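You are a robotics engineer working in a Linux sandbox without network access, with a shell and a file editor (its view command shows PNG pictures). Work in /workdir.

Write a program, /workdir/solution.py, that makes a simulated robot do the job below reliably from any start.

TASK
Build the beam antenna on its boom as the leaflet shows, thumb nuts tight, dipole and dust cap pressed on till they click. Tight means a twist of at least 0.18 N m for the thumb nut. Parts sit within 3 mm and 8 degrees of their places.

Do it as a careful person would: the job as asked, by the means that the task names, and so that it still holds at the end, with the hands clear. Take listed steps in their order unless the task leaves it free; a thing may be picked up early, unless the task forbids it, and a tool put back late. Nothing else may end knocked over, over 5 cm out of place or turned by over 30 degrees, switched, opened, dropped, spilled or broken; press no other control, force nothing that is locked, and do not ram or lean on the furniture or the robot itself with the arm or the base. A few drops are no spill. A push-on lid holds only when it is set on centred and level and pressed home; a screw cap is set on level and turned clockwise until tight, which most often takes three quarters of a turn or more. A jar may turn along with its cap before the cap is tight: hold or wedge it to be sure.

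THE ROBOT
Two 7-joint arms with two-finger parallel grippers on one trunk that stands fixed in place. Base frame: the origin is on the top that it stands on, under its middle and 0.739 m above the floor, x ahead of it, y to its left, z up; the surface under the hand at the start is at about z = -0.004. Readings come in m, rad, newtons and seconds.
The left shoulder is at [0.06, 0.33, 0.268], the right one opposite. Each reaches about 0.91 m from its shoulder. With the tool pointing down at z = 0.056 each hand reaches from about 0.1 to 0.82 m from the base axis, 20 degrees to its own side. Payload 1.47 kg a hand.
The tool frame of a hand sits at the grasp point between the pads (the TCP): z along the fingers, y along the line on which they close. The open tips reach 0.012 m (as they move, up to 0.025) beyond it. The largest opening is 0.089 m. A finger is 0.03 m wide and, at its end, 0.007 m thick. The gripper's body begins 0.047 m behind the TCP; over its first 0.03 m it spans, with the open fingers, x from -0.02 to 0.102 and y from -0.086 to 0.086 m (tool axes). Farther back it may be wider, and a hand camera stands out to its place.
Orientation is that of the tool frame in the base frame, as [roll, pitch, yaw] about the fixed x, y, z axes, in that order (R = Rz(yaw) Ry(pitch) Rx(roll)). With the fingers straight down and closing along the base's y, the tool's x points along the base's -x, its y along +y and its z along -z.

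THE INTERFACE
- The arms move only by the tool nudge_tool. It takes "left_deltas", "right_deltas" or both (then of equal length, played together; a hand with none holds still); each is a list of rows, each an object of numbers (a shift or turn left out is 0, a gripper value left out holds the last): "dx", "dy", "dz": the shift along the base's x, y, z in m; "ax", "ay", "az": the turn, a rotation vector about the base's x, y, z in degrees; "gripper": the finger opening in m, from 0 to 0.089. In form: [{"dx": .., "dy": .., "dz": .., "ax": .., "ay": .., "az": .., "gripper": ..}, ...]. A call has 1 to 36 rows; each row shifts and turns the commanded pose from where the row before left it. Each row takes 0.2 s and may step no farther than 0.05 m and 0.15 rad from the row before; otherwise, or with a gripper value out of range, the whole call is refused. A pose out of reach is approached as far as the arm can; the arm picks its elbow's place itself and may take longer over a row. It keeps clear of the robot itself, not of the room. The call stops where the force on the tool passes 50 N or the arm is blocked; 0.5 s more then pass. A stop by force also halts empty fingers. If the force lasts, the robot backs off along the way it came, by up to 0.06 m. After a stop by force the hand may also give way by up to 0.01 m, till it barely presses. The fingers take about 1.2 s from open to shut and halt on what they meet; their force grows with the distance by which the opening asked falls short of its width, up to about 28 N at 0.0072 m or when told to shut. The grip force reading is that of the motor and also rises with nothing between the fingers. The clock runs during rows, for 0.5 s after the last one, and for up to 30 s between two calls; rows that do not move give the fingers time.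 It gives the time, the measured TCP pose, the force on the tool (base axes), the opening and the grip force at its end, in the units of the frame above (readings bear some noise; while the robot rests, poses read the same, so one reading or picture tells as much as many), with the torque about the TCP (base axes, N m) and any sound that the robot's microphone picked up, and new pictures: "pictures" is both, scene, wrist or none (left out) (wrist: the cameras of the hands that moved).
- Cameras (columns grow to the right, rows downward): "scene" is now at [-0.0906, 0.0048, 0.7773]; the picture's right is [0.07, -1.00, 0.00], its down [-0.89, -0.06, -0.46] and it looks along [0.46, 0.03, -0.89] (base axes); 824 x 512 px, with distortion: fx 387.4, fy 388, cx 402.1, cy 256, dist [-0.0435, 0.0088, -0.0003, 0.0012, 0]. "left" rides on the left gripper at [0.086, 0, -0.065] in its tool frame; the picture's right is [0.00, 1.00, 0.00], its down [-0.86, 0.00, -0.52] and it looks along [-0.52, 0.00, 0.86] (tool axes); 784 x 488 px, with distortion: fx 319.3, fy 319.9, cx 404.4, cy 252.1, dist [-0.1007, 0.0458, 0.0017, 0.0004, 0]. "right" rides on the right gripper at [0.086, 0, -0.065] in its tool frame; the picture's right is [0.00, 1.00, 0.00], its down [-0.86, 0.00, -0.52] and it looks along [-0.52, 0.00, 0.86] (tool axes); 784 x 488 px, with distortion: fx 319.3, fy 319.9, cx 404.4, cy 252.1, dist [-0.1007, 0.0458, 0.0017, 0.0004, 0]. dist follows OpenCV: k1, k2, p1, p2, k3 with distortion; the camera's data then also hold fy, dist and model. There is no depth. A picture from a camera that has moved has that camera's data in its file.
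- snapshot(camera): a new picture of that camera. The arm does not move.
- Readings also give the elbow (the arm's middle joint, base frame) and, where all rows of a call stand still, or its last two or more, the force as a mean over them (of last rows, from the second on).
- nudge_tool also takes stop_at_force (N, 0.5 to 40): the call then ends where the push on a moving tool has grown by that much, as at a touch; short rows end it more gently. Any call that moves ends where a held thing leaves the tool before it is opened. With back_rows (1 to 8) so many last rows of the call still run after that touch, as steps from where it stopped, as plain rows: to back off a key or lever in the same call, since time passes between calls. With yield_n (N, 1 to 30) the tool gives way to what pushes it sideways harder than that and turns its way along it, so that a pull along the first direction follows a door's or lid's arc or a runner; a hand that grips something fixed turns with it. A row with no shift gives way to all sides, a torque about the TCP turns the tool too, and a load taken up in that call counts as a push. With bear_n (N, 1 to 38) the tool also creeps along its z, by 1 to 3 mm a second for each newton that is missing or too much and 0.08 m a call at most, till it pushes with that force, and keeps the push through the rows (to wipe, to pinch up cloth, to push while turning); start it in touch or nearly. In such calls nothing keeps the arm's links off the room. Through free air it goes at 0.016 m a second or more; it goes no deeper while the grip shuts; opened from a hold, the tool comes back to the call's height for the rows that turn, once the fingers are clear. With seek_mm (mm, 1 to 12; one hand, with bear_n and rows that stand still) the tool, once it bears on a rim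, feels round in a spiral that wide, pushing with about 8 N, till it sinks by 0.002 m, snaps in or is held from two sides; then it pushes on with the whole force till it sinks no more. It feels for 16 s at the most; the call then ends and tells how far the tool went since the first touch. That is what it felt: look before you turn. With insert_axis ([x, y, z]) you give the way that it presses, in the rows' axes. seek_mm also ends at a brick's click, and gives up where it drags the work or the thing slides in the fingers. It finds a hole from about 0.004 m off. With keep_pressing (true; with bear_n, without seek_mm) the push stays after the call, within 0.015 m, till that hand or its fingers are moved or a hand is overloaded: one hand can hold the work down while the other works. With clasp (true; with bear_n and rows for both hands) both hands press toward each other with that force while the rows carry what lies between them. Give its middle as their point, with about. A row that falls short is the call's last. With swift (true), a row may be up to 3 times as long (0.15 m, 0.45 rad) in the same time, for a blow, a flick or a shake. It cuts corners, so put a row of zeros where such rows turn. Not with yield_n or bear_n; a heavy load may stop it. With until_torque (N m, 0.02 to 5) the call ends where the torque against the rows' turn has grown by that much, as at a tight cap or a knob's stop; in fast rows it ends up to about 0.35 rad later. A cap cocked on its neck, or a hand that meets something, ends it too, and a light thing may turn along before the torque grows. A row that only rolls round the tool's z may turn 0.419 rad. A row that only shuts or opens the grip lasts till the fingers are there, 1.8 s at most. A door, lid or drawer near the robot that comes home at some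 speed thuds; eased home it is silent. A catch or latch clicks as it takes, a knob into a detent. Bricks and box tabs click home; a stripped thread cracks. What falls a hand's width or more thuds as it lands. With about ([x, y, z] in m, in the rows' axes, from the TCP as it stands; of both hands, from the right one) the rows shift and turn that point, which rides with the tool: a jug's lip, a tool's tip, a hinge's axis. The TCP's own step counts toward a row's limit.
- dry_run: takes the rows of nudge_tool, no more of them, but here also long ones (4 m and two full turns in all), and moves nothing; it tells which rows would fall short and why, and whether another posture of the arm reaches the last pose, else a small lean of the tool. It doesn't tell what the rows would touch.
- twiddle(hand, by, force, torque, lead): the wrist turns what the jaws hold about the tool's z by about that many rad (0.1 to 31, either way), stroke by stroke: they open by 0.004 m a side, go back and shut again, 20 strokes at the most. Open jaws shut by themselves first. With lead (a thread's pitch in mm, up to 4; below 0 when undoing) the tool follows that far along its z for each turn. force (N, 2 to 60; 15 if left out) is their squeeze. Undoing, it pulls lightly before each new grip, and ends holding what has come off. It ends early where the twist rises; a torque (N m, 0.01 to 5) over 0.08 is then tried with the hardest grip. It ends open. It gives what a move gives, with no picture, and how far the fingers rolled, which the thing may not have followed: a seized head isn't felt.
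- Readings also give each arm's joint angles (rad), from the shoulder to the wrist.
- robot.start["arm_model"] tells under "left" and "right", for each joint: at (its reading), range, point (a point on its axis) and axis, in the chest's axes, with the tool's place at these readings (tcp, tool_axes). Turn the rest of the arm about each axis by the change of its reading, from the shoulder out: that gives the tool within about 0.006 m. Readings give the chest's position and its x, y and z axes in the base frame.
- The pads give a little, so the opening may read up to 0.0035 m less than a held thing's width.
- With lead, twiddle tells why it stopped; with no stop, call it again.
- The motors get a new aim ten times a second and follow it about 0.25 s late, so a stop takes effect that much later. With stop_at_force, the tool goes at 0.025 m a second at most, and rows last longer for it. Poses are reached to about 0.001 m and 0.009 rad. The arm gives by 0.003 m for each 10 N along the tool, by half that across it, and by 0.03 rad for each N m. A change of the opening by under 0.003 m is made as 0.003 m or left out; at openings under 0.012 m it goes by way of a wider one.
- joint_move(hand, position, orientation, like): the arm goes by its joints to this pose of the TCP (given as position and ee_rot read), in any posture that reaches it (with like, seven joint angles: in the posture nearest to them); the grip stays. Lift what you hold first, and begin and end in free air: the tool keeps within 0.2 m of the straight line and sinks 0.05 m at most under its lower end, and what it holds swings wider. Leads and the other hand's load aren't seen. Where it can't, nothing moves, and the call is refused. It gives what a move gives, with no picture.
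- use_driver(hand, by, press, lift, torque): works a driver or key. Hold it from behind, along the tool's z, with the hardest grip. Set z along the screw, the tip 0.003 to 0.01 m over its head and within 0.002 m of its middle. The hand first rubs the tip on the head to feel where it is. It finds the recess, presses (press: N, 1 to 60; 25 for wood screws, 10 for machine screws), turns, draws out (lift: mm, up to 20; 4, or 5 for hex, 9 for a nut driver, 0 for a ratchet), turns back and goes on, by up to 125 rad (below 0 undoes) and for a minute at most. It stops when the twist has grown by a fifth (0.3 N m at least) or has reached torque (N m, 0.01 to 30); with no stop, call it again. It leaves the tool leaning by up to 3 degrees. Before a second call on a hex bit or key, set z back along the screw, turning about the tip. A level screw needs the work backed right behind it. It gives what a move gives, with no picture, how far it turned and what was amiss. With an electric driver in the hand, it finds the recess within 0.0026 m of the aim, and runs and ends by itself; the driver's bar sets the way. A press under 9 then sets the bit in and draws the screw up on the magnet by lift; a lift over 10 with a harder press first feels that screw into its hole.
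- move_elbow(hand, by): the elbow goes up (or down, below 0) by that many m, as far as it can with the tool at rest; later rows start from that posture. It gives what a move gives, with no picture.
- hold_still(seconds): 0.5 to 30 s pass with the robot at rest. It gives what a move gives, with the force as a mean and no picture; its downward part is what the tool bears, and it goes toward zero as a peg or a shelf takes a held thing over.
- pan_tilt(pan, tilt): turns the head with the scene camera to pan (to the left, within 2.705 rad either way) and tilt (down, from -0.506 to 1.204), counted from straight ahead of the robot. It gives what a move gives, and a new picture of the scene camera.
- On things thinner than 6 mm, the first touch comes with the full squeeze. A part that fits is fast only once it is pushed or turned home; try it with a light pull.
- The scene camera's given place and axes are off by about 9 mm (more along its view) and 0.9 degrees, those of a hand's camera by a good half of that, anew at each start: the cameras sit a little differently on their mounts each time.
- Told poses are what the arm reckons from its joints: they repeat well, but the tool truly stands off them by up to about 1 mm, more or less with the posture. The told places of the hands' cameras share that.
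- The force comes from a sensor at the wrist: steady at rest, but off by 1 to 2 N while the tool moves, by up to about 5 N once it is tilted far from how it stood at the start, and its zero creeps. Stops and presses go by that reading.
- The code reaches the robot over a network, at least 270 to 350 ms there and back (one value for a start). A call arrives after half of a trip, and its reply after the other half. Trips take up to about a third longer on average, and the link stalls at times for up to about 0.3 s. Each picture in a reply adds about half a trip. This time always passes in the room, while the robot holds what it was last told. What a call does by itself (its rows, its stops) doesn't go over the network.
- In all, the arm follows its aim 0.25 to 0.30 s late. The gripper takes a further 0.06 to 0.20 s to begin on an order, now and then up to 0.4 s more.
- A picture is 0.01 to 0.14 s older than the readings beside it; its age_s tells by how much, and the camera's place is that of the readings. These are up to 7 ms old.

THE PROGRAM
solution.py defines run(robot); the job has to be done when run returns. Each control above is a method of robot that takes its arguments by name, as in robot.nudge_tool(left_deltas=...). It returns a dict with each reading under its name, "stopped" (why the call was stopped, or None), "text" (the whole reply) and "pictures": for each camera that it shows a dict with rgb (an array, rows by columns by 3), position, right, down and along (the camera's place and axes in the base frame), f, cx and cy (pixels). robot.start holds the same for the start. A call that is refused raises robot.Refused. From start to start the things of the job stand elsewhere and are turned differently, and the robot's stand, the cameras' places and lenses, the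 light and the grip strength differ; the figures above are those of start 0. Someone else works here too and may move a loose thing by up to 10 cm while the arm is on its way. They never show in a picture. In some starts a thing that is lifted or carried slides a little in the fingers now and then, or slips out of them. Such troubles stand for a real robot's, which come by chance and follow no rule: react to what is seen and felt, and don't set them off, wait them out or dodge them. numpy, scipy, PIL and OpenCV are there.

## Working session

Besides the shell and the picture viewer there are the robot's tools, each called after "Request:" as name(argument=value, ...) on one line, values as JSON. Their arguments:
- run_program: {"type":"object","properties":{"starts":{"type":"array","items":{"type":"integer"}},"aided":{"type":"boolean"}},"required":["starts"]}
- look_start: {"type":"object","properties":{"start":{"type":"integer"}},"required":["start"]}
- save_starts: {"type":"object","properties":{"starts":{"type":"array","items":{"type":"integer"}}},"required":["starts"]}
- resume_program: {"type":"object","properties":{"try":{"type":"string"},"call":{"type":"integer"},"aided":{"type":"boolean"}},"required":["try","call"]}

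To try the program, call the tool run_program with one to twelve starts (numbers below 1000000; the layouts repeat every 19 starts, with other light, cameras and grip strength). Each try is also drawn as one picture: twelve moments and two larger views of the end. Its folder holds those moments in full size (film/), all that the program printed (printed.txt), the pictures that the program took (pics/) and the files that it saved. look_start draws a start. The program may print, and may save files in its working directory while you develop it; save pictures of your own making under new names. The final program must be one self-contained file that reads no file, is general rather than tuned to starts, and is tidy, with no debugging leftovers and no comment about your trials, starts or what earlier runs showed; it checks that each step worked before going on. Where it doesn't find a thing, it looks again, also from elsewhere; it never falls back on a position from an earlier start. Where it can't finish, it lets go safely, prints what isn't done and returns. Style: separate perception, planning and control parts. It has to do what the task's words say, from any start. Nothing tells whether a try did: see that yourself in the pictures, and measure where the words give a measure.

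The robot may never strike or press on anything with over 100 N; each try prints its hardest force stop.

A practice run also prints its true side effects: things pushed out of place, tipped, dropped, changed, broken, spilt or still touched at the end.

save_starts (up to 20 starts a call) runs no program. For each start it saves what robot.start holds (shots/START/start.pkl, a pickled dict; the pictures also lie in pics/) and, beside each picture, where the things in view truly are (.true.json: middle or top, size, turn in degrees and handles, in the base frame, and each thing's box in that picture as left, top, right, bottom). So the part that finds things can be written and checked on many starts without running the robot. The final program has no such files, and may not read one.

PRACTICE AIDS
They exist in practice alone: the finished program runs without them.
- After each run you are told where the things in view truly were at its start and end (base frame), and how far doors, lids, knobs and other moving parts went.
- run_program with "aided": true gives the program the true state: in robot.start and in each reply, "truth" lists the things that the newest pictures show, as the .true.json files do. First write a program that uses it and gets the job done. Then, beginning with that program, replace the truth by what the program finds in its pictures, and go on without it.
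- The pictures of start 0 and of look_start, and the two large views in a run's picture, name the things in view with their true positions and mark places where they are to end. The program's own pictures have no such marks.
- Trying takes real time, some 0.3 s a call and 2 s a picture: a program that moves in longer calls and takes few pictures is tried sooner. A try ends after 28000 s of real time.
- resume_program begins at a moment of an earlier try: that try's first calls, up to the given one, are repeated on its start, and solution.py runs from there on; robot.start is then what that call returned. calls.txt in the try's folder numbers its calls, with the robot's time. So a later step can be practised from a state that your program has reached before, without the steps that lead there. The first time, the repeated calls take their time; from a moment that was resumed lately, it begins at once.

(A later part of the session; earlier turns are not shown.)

View /workdir/pics/m6.png

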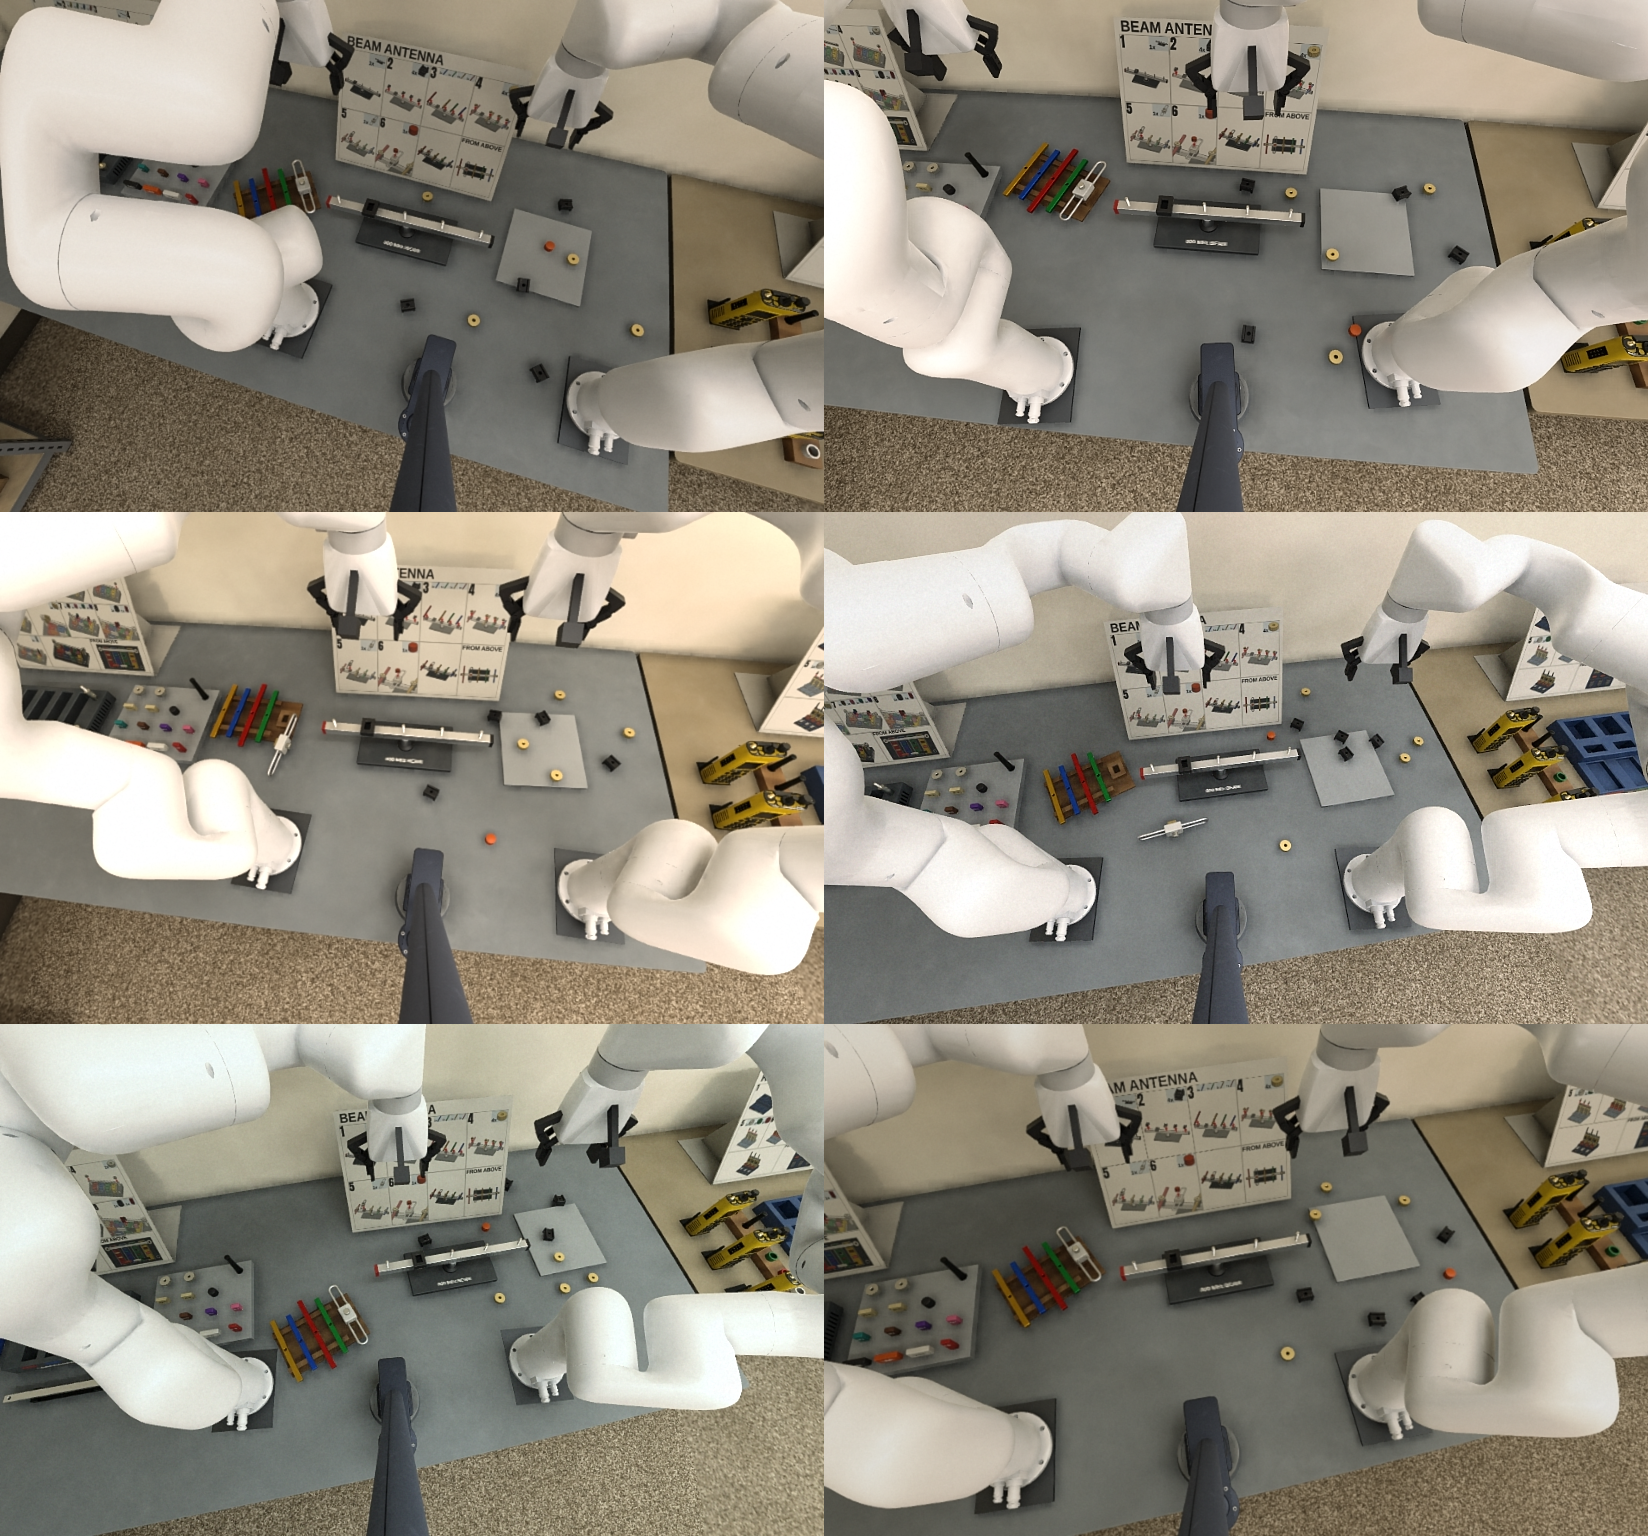

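View /workdir/pics/m12.png

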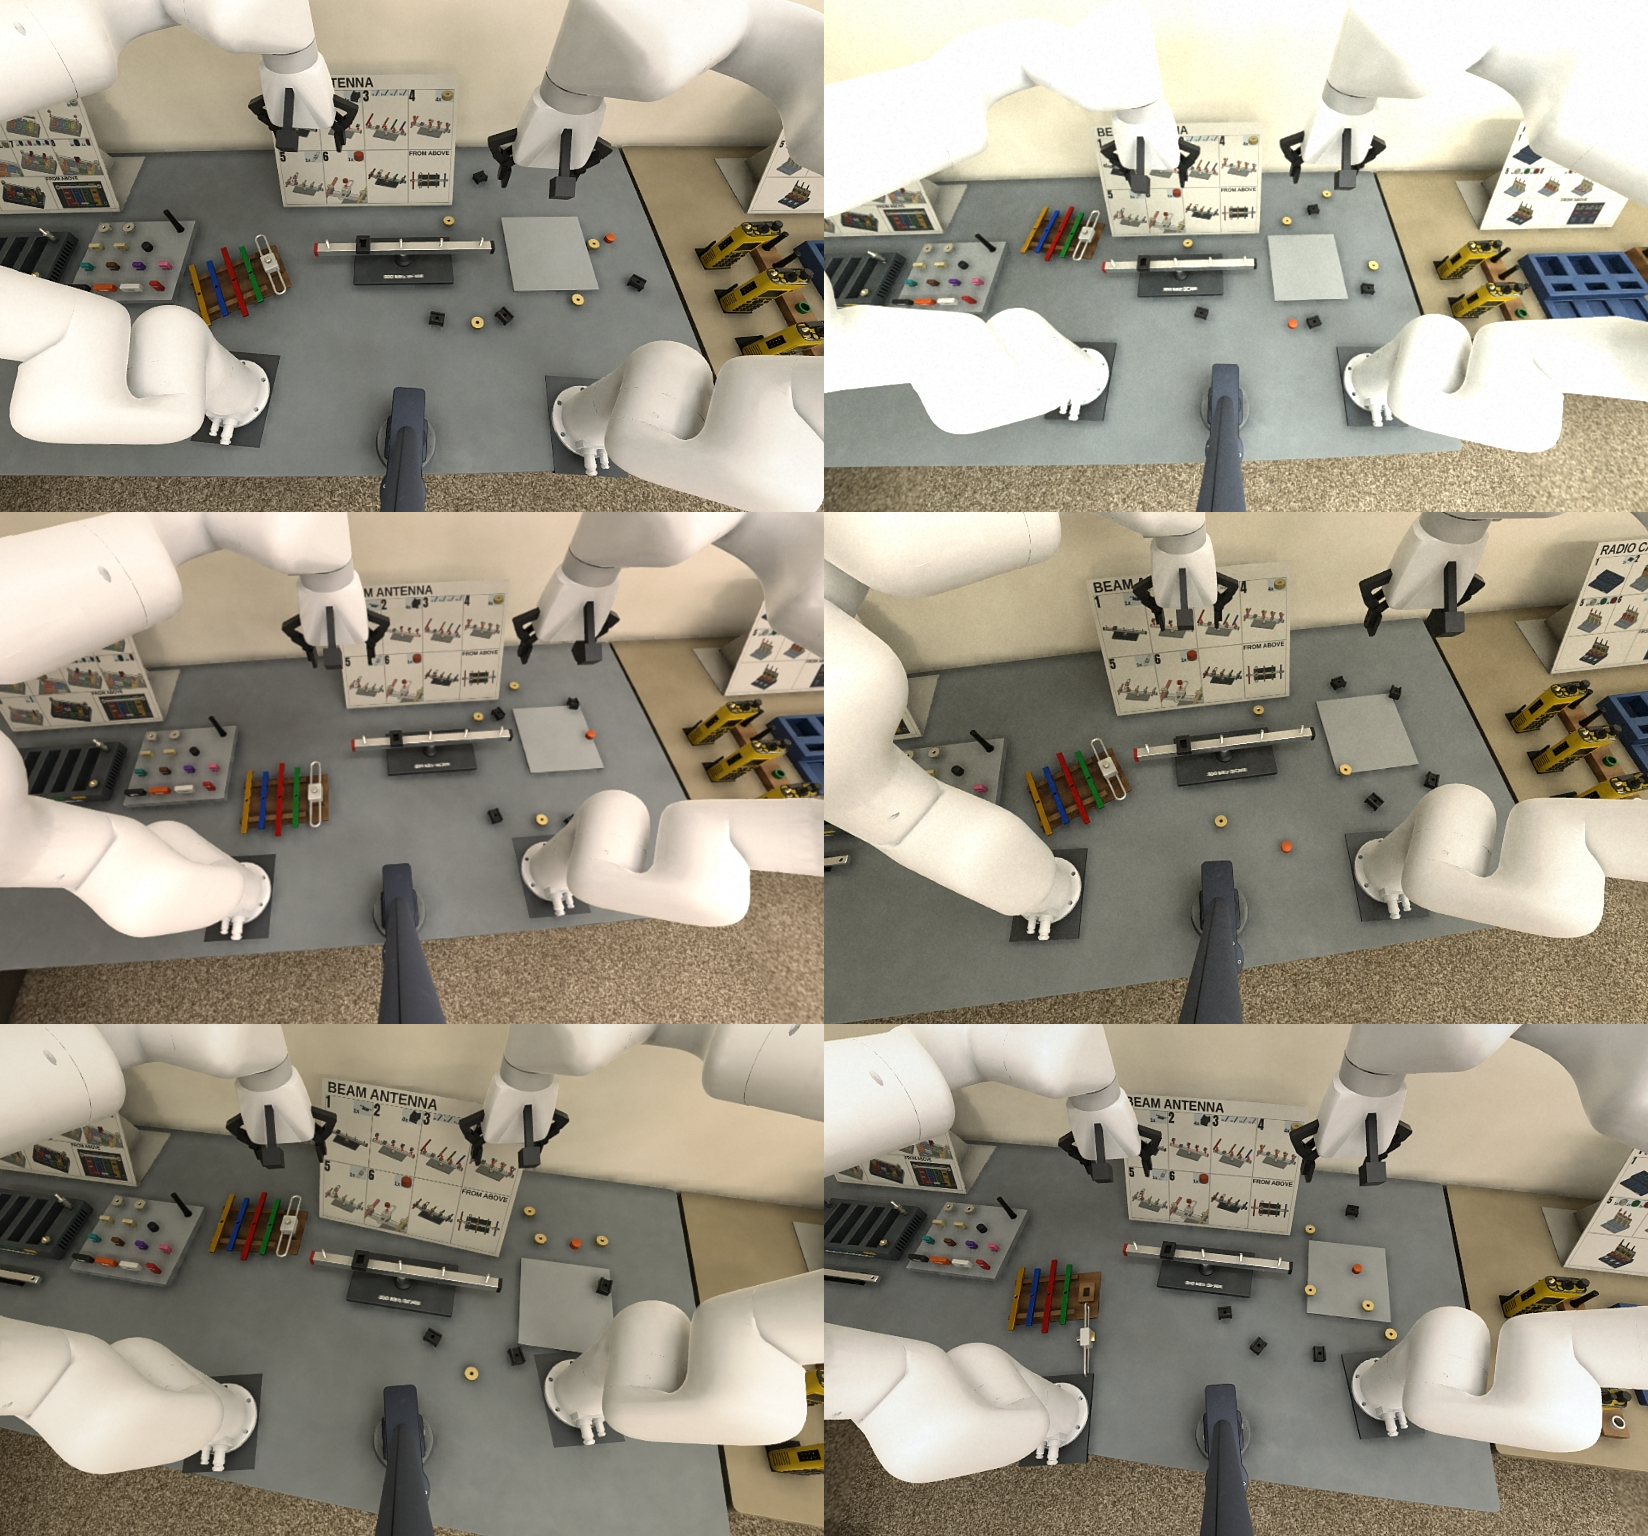

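```bash
mkdir -p /workdir/dev; cd /workdir; cat > dev/base0.py <<'EOF'
import numpy as np, cv2, pickle, time
from scipy.spatial.transform import Rotation as Rot

def down(yaw, pitch=0.0):
    """tool down; camera side (tool x) at azimuth 180+yaw; pitch>0 swings fingers away from camera side"""
    R = np.diag([-1.0, 1.0, -1.0])
    return Rot.from_euler('z', yaw, degrees=True).as_matrix() @ Rot.from_euler('y', -pitch, degrees=True).as_matrix() @ R

class Bot:
    def __init__(s, robot):
        s.r = robot; s.last = robot.start; s.log = []
    def pose(s, h):
        return np.array(s.last[h+'_position']), Rot.from_euler('xyz', s.last[h+'_ee_rot']).as_matrix()
    def go(s, h, p, R=None, grip=None, step=0.04, **kw):
        p0, R0 = s.pose(h)
        if R is None: R = R0
        d = np.array(p)-p0; w = Rot.from_matrix(R@R0.T).as_rotvec()
        n = int(max(1, np.ceil(np.linalg.norm(d)/step), np.ceil(np.linalg.norm(w)/0.14)))
        row = dict(zip(('dx','dy','dz','ax','ay','az'), map(float, np.r_[d/n, np.degrees(w/n)])))
        if grip is not None: row['gripper'] = grip
        while n > 0:
            s.last = s.r.nudge_tool(**{h+'_deltas': [row]*min(n,36)}, **kw); n -= 36
        p1, R1 = s.pose(h)
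        print('go', h, np.round(p,4), 'err', np.round((p1-p)*1000,1), np.round(np.degrees(Rot.from_matrix(R1@R.T).as_rotvec()),2), s.last['stopped'], s.last['time_s'], s.last[h+'_joint angles'])
        return s.last
    def snap(s, c, tag=''):
        r = s.r.snapshot(camera=c)
        pic = r['pictures'][c]
        s.log.append(dict(tag=tag, cam=c, pic=pic, state={k:v for k,v in s.last.items() if k not in('pictures','text')}, truth=r.get('truth')))
        return r
    def look(s, h, target, dist, yaw, pitch=0.0, tag=''):
        R = down(yaw, pitch)
        cam = np.array(target) - dist*(R@np.array([-0.5177,0,0.8555]))
        s.go(h, cam - R@np.array([0.086,0,-0.065]), R)
        return s.snap(h, tag)
EOF
cat dev/base0.py > solution.py; cat >> solution.py <<'EOF'
def run(robot):
    import os, sys
    print(os.getcwd(), sys.version)
    b = Bot(robot)
    r = b.look('right', [0.53,-0.03,0.16], 0.20, 7, 20, 'leaf')
    print(b.last['text']); print(b.last.keys()); print(r['text'], r.keys())
    b.look('right', [0.50,-0.03,0.07], 0.19, 7, 10, 'leaf')
    b.go('right', [0.38,-0.15,0.2], down(0))
    b.look('right', [0.383,-0.179,0.008], 0.16, 66, 0, 'sadside')
    b.go('right', [0.38,-0.15,0.2], down(0))
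    b.look('right', [0.33,-0.1,0.08], 0.16, 8, 0, 'boom')
    b.look('right', [0.33,-0.1,0.08], 0.16, 8, 25, 'boom')
    b.go('right', [0.4,-0.3,0.2], down(0))
    b.look('right', [0.334,-0.464,0.003], 0.14, 0, 0, 'cap')
    b.go('right', [0.3,-0.4,0.12], down(-45))
    b.look('right', [0.246,-0.425,0.007], 0.14, -38, 0, 'sad')
    b.look('right', [0.246,-0.425,0.007], 0.14, -128, 0, 'sad')
    b.go('right', [0.4,-0.3,0.2], down(0))
    b.look('right', [0.511,-0.22,0.003], 0.14, 70, 0, 'nut')
    b.go('right', [0.4,-0.4,0.25], down(0))
    b.look('left', [0.52,0.16,0.18], 0.20, 7, 20, 'leaf')
    b.look('left', [0.48,0.16,0.07], 0.19, 7, 10, 'leaf')
    b.go('left', [0.33,0.15,0.2], down(0))
    b.look('left', [0.30,0.12,0.08], 0.16, 8, 0, 'boom')
    b.look('left', [0.30,0.12,0.08], 0.17, 8, -25, 'boom')
    b.go('left', [0.33,0.27,0.2], down(0))
    b.look('left', [0.329,0.274,0.03], 0.19, 15, 0, 'dip')
    b.look('left', [0.329,0.274,0.03], 0.19, -75, 0, 'dip')
    b.look('left', [0.329,0.274,0.03], 0.17, -75, 25, 'dip')
    b.go('left', [0.33,0.35,0.2], down(0))
    b.look('left', [0.305,0.37,0.02], 0.16, 15, 0, 'el')
    b.go('left', [0.33,0.35,0.25], down(0))
    r = robot.dry_run(left_deltas=[{'dx':0.7}]); print(r)
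    pickle.dump(b.log, open('log.pkl','wb'))
EOF
```

```text
(no output)
```

Request:
run_program(starts=[0], aided=true)

```text
start 0: the program ran to its end; ended at 65 s after 45 calls; force stops 0; side effects: none; picture: runs/002_start0/film.png
truly, at the start (base frame, m): element saddle middle [0.216, 0.057, 0.007], turned 132.0 degrees; red element middle [0.308, 0.356, 0.018], turned -75.0 degrees; element saddle middle [0.383, -0.179, 0.008], turned 66.0 degrees; gold element middle [0.289, 0.429, 0.018], turned -75.0 degrees; element saddle middle [0.246, -0.425, 0.007], turned -128.0 degrees; green element middle [0.318, 0.319, 0.018], turned -75.0 degrees; element saddle middle [0.226, -0.348, 0.007], turned -26.0 degrees; blue element middle [0.298, 0.393, 0.018], turned -75.0 degrees; thumb nut middle [0.133, -0.145, 0.003], turned 118.0 degrees; thumb nut middle [0.17, -0.26, 0.003], turned 101.0 degrees; thumb nut middle [0.576, -0.236, 0.003], turned 118.0 degrees; thumb nut middle [0.511, -0.2, 0.003], turned 178.0 degrees; loop dipole middle [0.329, 0.274, 0.026], turned -75.0 degrees; dust cap middle [0.334, -0.464, 0.003], turned -11.0 degrees; antenna leaflet middle [0.563, 0.069, 0.129], turned -83.0 degrees; antenna boom middle [0.313, 0.019, 0.044], turned -82.0 degrees
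truly, at the end (base frame, m): element saddle middle [0.216, 0.057, 0.007], turned 132.0 degrees; red element middle [0.308, 0.356, 0.018], turned -75.0 degrees; element saddle middle [0.383, -0.179, 0.008], turned 66.0 degrees; gold element middle [0.289, 0.429, 0.018], turned -75.0 degrees; element saddle middle [0.246, -0.425, 0.007], turned -128.0 degrees; green element middle [0.318, 0.319, 0.018], turned -75.0 degrees; element saddle middle [0.226, -0.348, 0.007], turned -26.0 degrees; blue element middle [0.298, 0.393, 0.018], turned -75.0 degrees; thumb nut middle [0.133, -0.145, 0.003], turned 118.0 degrees; thumb nut middle [0.17, -0.26, 0.003], turned 101.0 degrees; thumb nut middle [0.576, -0.236, 0.003], turned 118.0 degrees; thumb nut middle [0.511, -0.2, 0.003], turned 178.0 degrees; loop dipole middle [0.329, 0.274, 0.026], turned -75.0 degrees; dust cap middle [0.334, -0.464, 0.003], turned -11.0 degrees; element rest middle [0.31, 0.347, 0.006], turned -75.0 degrees; parts board middle [0.38, -0.307, 0.0], turned -82.0 degrees
 pose from here)', 'left hand would fall short': 'row 1 (row 1: the arm is stretched; short by 0.287 m and 0.0 rad; no clear posture reaches the last pose from here)', 'truth': [{'name': 'element saddle', 'centre': [0.216, 0.057, 0.007], 'size': [0.024, 0.03, 0.022], 'yaw': 132.0, 'tilt': 0, 'foot_top_z': [-0.004, 0.017]}, {'name': 'red element', 'centre': [0.308, 0.356, 0.018], 'size': [0.012, 0.186, 0.008], 'yaw': -75.0, 'tilt': 0, 'foot_top_z': [0.014, 0.022]}, {'name': 'element saddle', 'centre': [0.383, -0.179, 0.008], 'size': [0.024, 0.03, 0.022], 'yaw': 66.0, 'tilt': 90, 'foot_top_z': [-0.004, 0.02]}, {'name': 'gold element', 'centre': [0.289, 0.429, 0.018], 'size': [0.012, 0.16, 0.008], 'yaw': -75.0, 'tilt': 0, 'foot_top_z':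 [0.014, 0.022]}, {'name': 'element saddle', 'centre': [0.246, -0.425, 0.007], 'size': [0.024, 0.03, 0.022], 'yaw': -128.0, 'tilt': 0, 'foot_top_z': [-0.004, 0.017]}, {'name': 'green element', 'centre': [0.318, 0.319, 0.018], 'size': [0.012, 0.153, 0.008], 'yaw': -75.0, 'tilt': 0, 'foot_top_z': [0.014, 0.022]}, {'name': 'element saddle', 'centre': [0.226, -0.348, 0.007], 'size': [0.024, 0.03, 0.022], 'yaw': -26.0, 'tilt': 0, 'foot_top_z': [-0.004, 0.017]}, {'name': 'blue element', 'centre': [0.298, 0.393, 0.018], 'size': [0.012, 0.146, 0.008], 'yaw': -75.0, 'tilt': 0, 'foot_top_z': [0.014, 0.022]}, {'name': 'thumb nut', 'centre': [0.133, -0.145, 0.003], 'size': [0.026, 0.026, 0.014], 'yaw': 118.0, 'tilt': 0, 'foot_top_z': [-0.004, 0.01]}, {'name': 'thumb nut', 'centre': [0.17, -0.26, 0.003], 'size': [0.026, 0.026, 0.014], 'yaw': 101.0, 'tilt': 0, 'foot_top_z': [-0.004, 0.01]}, {'name': 'thumb nut', 'centre': [0.576, -0.236, 0.003], 'size': [0.026, 0.026, 0.014], 'yaw': 118.0, 'tilt': 0, 'foot_top_z': [-0.004, 0.01]}, {'name': 'thumb nut', 'centre': [0.511, -0.2, 0.003], 'size': [0.026, 0.026, 0.014], 'yaw': 178.0, 'tilt': 0, 'foot_top_z': [-0.004, 0.01]}, {'name': 'loop dipole', 'centre': [0.329, 0.274, 0.026], 'size': [0.03, 0.172, 0.039], 'yaw': -75.0, 'tilt': 0, 'foot_top_z': [0.007, 0.046]}, {'name': 'dust cap', 'centre': [0.334, -0.464, 0.003], 'size': [0.021, 0.021, 0.015], 'yaw': -11.0, 'tilt': 0, 'foot_top_z': [-0.004, 0.011]}, {'name': 'element rest', 'centre': [0.31, 0.347, 0.006], 'size': [0.2, 0.12, 0.02], 'yaw': -75.0, 'tilt': 0, 'foot_top_z': [-0.004, 0.016]}, {'name': 'parts board', 'centre': [0.38, -0.307, 0.0], 'size': [0.19, 0.2, 0.008], 'yaw': -82.0, 'tilt': 0, 'foot_top_z': [-0.004, 0.004]}], 'pictures': {}}
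```

```bash
cd /workdir; ls runs/002_start0 runs/002_start0/pics | head -70 | tr '\n' ' '; cut -c1-420 runs/002_start0/printed.txt; head -5 runs/002_start0/calls.txt | cut -c1-300
```

```text
runs/002_start0: calls.txt film film.png log.pkl pics printed.txt solution.py  runs/002_start0/pics: 000_left.json 000_left.png 000_right.json 000_right.png 000_scene.json 000_scene.png 002_right.json 002_right.png 004_right.json 004_right.png 008_right.json 008_right.png 012_right.json 012_right.png 014_right.json 014_right.png 018_right.json 018_right.png 022_right.json 022_right.png 024_right.json 024_right.png 028_right.json 028_right.png 032_left.json 032_left.png 034_left.json 034_left.png 038_left.json 038_left.png 040_left.json 040_left.png 044_left.json 044_left.png 047_left.json 047_left.png 049_left.json 049_left.png 053_left.json 053_left.png /workdir/runs/002_start0 3.13.15 (main, Aug  5 2026, 12:25:43) [GCC 15.3.0]
go right [ 0.4776 -0.0364  0.2537] err [ 0.1 -0.2  0.1] [-0.11  0.16 -0.01] None 1.3 [0.894, -0.082, -0.216, 2.154, -0.281, 0.789, -2.419]
time_s: 1.3
left_position: [0.4109, 0.2136, 0.2966]
left_ee_rot: [3.142, 0.0, -3.141]
left_force: [0.0, 0.1, 0.1]
left_wrist_torque: [-0.01, 0.0, 0.0]
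left_opening: 0.0889
left_finger_force: 0.1
left_joint angles: [1.234, -0.531, -0.731, 2.197, -0.353, 1.37, -2.492]
left_elbow: [0.0549, 0.45, 0.5402]
right_position: [0.4777, -0.0366, 0.2538]
right_ee_rot: [-3.14, 0.346, -3.019]
right_force: [0.2, -0.9, -0.3]
right_wrist_torque: [0.14, 0.01, 0.05]
right_opening: 0.0889
right_finger_force: 0.0
right_joint angles: [0.894, -0.082, -0.216, 2.154, -0.281, 0.789, -2.419]
right_elbow: [0.086, -0.3161, 0.5641]
right joints allow a turn about the tool's z of: [5.411, -0.524]
chest position: [0.0, 0.0001, 0.2679]
chest axes: [[1.0, 0.0, 0.0], [0.0, 1.0, 0.0], [0.0, 0.0, 1.0]]
head pan, tilt: [0.068, 1.091]
dict_keys(['stopped', 'text', 'time_s', 'left_position', 'left_ee_rot', 'left_force', 'left_wrist_torque', 'left_opening', 'left_finger_force', 'left_joint angles', 'left_elbow', 'right_position', 'right_ee_rot', 'right_force', 'right_wrist_torque', 'right_opening', 'right_finger_force', 'right_joint angles', 'right_elbow', "right joints allow a turn about the tool's z of", 'chest position', 'chest axes', 'head pan, 
taken dict_keys(['stopped', 'text', 'taken', 'truth', 'pictures'])
go right [ 0.4711 -0.0335  0.1639] err [ 0.7  0.4 -0.5] [ 0.13 -0.3   0.04] None 3.3 [0.867, 0.101, -0.218, 2.166, -0.101, 0.723, -2.541]
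go right [ 0.38 -0.15  0.2 ] err [-0.8  0.   0. ] [ 0.09  0.11 -0.09] None 5.5 [0.785, -0.326, -0.257, 2.445, -0.094, 1.016, -2.548]
go right [ 0.3843 -0.1761  0.0799] err [-0.6 -1.1 -0.4] [0.73 1.65 0.1 ] None 8.2 [1.92, -0.939, -1.477, 2.525, -1.072, 1.115, -3.086]
go right [ 0.38 -0.15  0.2 ] err [0.9 0.8 0.8] [-1.81 -0.12  0.03] None 11.4 [1.772, -0.7, -1.073, 2.381, -0.663, 1.25, -2.065]
go right [ 0.3331 -0.0996  0.1519] err [ 0.3 -0.3  0. ] [-0.41  0.17 -0.17] None 12.9 [1.899, -0.641, -1.129, 2.508, -0.67, 1.059, -2.042]
go right [ 0.3028 -0.1038  0.1465] err [-0.1 -0.3  0.2] [ 0.32 -0.17  0.13] None 15.1 [1.597, -0.738, -0.744, 2.854, -1.131, 0.88, -1.588]
go right [ 0.4 -0.3  0.2] err [ 0.2  0.  -0.1] [0.03 0.   0.09] None 17.8 [1.396, -0.983, -1.054, 2.452, -0.824, 1.403, -2.342]
go right [ 0.3475 -0.464   0.0578] err [-1.   0.3 -0.3] [-0.09 -0.    0.09] None 20.1 [0.951, -1.175, -1.463, 2.672, -1.293, 1.267, -2.683]
go right [ 0.3  -0.4   0.12] err [0.1 0.6 0.4] [-0.43 -0.14 -0.01] None 22.7 [0.745, -1.169, -1.038, 2.854, -0.965, 1.328, -1.864]
go right [ 0.2567 -0.4333  0.0618] err [ 0.4 -0.1  0.4] [ 0.66  0.14 -0.08] None 24.2 [0.497, -1.243, -1.271, 2.981, -1.211, 1.293, -2.142]
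go right [ 0.2377 -0.4357  0.0618] err [ 0.  -0.4 -0.3] [ 0.13  0.16 -0.09] None 28.0 [0.26, -1.084, -1.126, 3.06, -1.086, 1.121, -0.73]
go right [ 0.4 -0.3  0.2] err [-0.7  0.1  0.9] [-0.09 -0.    0.21] None 32.5 [1.445, -1.051, -1.063, 2.443, -0.869, 1.463, -2.3]
go right [ 0.5156 -0.2073  0.0578] err [-17.1 -13.9  21.7] [  0.04   0.08 -10.32] None 35.8 [2.103, -1.7, -1.358, 2.173, -1.555, 1.819, -3.061]
go right [ 0.4  -0.4   0.25] err [ 0.9  0.6 -1.5] [ 0.09 -0.17  0.09] None 39.5 [1.597, -1.573, -0.899, 2.264, -1.103, 2.068, -2.304]
go left [0.4676 0.1536 0.2737] err [-0.3  0.1 -0.4] [-0.23  0.26  0.24] None 41.1 [1.187, -0.393, -0.621, 2.306, -0.552, 0.955, -2.164]
go left [0.4511 0.1565 0.1639] err [-0.1 -0.1  0.2] [ 0.36 -0.33 -0.32] None 43.2 [1.232, -0.206, -0.764, 2.436, -0.37, 0.737, -2.299]
go left [0.33 0.15 0.2 ] err [ 0.9 -0.3  0.6] [-0.09 -0.17  0.15] None 45.4 [1.255, -0.576, -0.606, 2.557, -0.358, 1.1, -2.244]
go left [0.3031 0.1204 0.1519] err [-0.5 -0.2 -0.7] [-0.11  0.16 -0.  ] None 46.6 [1.278, -0.475, -0.562, 2.663, -0.307, 0.913, -2.044]
go left [0.3319 0.1245 0.1537] err [0.  0.1 0.2] [ 0.05  0.22 -0.21] None 48.9 [1.431, -0.086, -0.932, 2.311, 0.201, 1.244, -2.592]
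go left [0.33 0.27 0.2 ] err [-0.5  0.1 -0.6] [-0.38 -0.29  0.03] None 51.0 [0.99, -0.867, -0.67, 2.679, -0.518, 1.244, -2.449]
go left [0.3171 0.2708 0.1275] err [-0.6  1.1 -0. ] [0.06 0.55 0.1 ] None 52.2 [0.906, -0.752, -0.724, 2.847, -0.565, 0.997, -2.21]
go left [0.3258 0.2859 0.1275] err [ 0.8 -2.5  1.4] [-0.08 -0.12  6.61] None 56.1 [1.745, -2.016, -1.079, 2.707, -1.321, 2.176, -3.06]
go left [0.3197 0.3086 0.102 ] err [  5.6 -25.7  26.6] [23.61  7.72  6.53] None 57.6 [1.74, -2.018, -1.079, 2.71, -1.319, 2.175, -3.06]
go left [0.33 0.35 0.2 ] err [-0.5  0.4 -0.4] [-0.02 -0.4   0.09] None 60.8 [1.435, -1.637, -0.913, 2.597, -1.023, 1.948, -2.166]
go left [0.3081 0.3708 0.0919] err [ 0.9 -0.2  0.1] [-0.    0.36  0.1 ] None 62.3 [1.11, -1.677, -1.262, 2.831, -1.302, 1.768, -2.066]
go left [0.33 0.35 0.25] err [-0.8  0.2  0.7] [-0.09  0.   -0.09] None 64.7 [1.429, -1.48, -0.806, 2.482, -0.874, 1.929, -2.206]
{'stopped': None, 'text': 'left hand would fall short: row 1 (row 1: the arm is stretched; short by 0.287 m and 0.0 rad; no clear posture reaches the last pose from here)', 'left hand would fall short': 'row 1 (row 1: the arm is stretched; short by 0.287 m and 0.0 rad; no clear posture reaches the last pose from here)', 'truth': [{'name': 'element saddle', 'centre': [0.216, 0.057, 0.007], 'size': [0.024, 0.03, 0.022]
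1 1.3 s nudge_tool
2 1.7 s snapshot
3 3.3 s nudge_tool
4 3.6 s snapshot
5 5.5 s nudge_tool
```

```bash
cd /workdir; cat > dev/mont.py <<'EOF'
import sys, glob
from PIL import Image, ImageDraw
# usage: mont.py dir cols scale rot ids...
d, cols, sc, rot = sys.argv[1], int(sys.argv[2]), float(sys.argv[3]), int(sys.argv[4])
d = glob.glob(f'/workdir/runs/{d}*')[0]
ims=[]
for i in sys.argv[5:]:
    crop=None
    if ':' in i: i,c=i.split(':'); crop=tuple(map(int,c.split(',')))
    f = glob.glob(f'{d}/pics/{int(i):03d}_*.png') if i.isdigit() else glob.glob(f'{d}/{i}')
    im=Image.open(f[0]).convert('RGB')
    if crop: im=im.crop(crop)
    im=im.rotate(rot); im=im.resize((int(im.width*sc),int(im.height*sc)),Image.LANCZOS)
    ImageDraw.Draw(im).text((4,4),i,fill=(255,255,0))
    ims.append(im)
w=max(i.width for i in ims);h=max(i.height for i in ims)
o=Image.new('RGB',(w*cols,h*((len(ims)+cols-1)//cols)))
for k,i in enumerate(ims): o.paste(i,((k%cols)*w,(k//cols)*h))
o.save('/workdir/pics/v.png')
EOF
python3 dev/mont.py 002 2 1 180 32 2 34 4
```

```text
(no output)
```

View /workdir/pics/v.png

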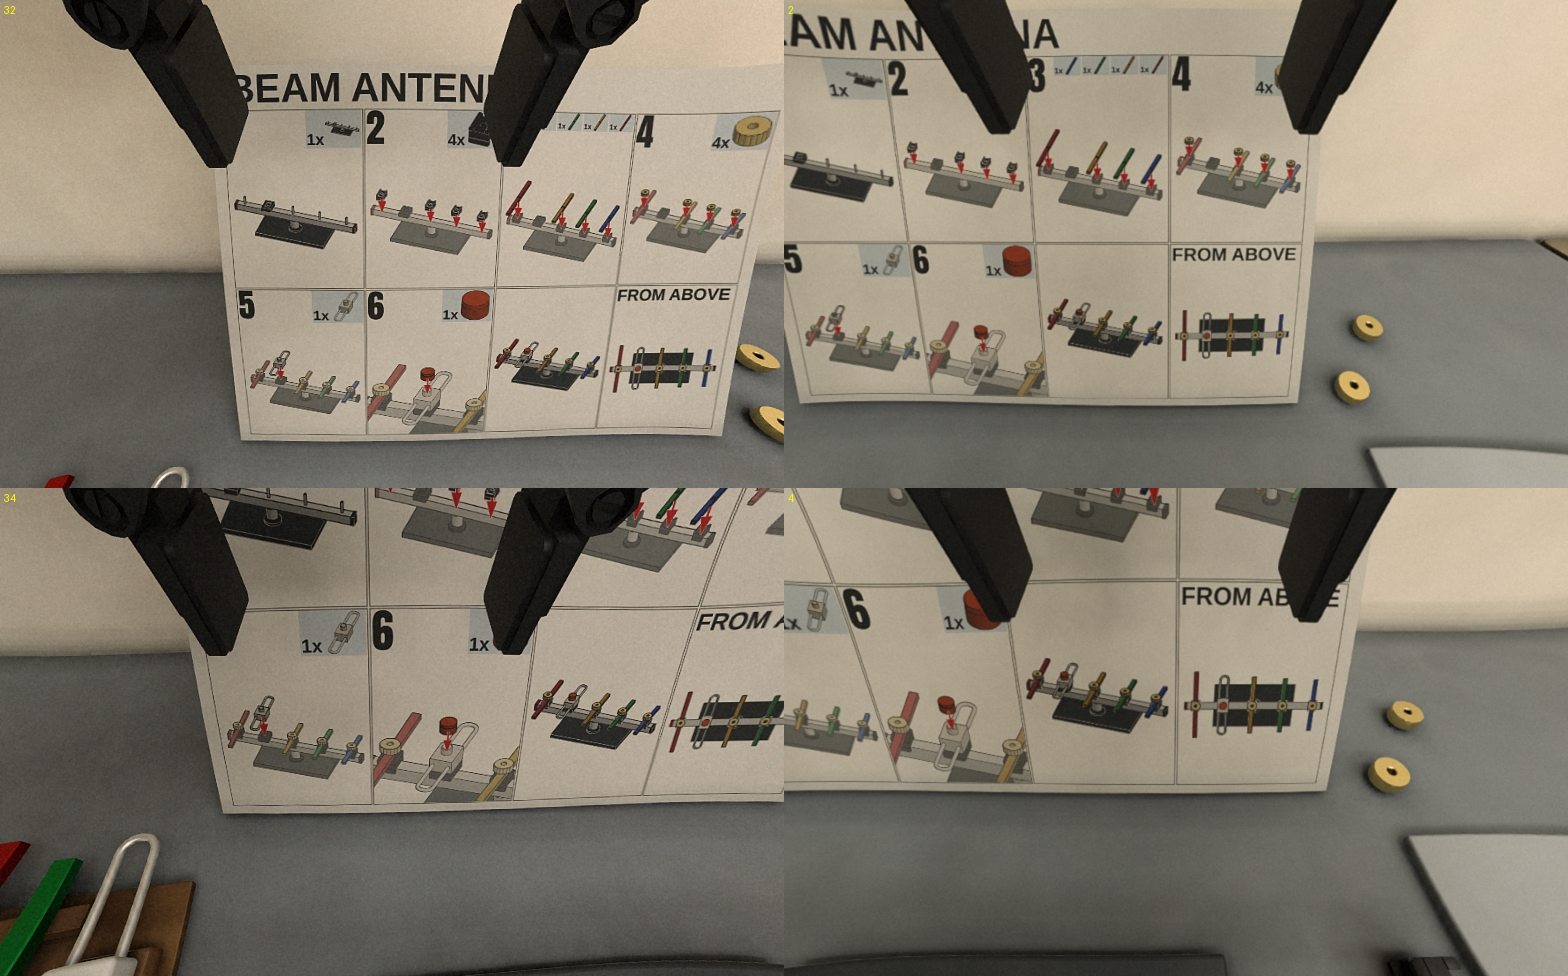

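```bash
cd /workdir; python3 dev/mont.py 002 2 1 180 12 14 38 40 44 53; cp pics/v.png pics/v2.png; python3 dev/mont.py 002 3 2.5 180 8:300,150,510,350 18:300,150,510,350 22:300,150,510,350 24:300,150,510,350 28:300,150,510,350 47:300,150,510,350
```

```text
(no output)
```

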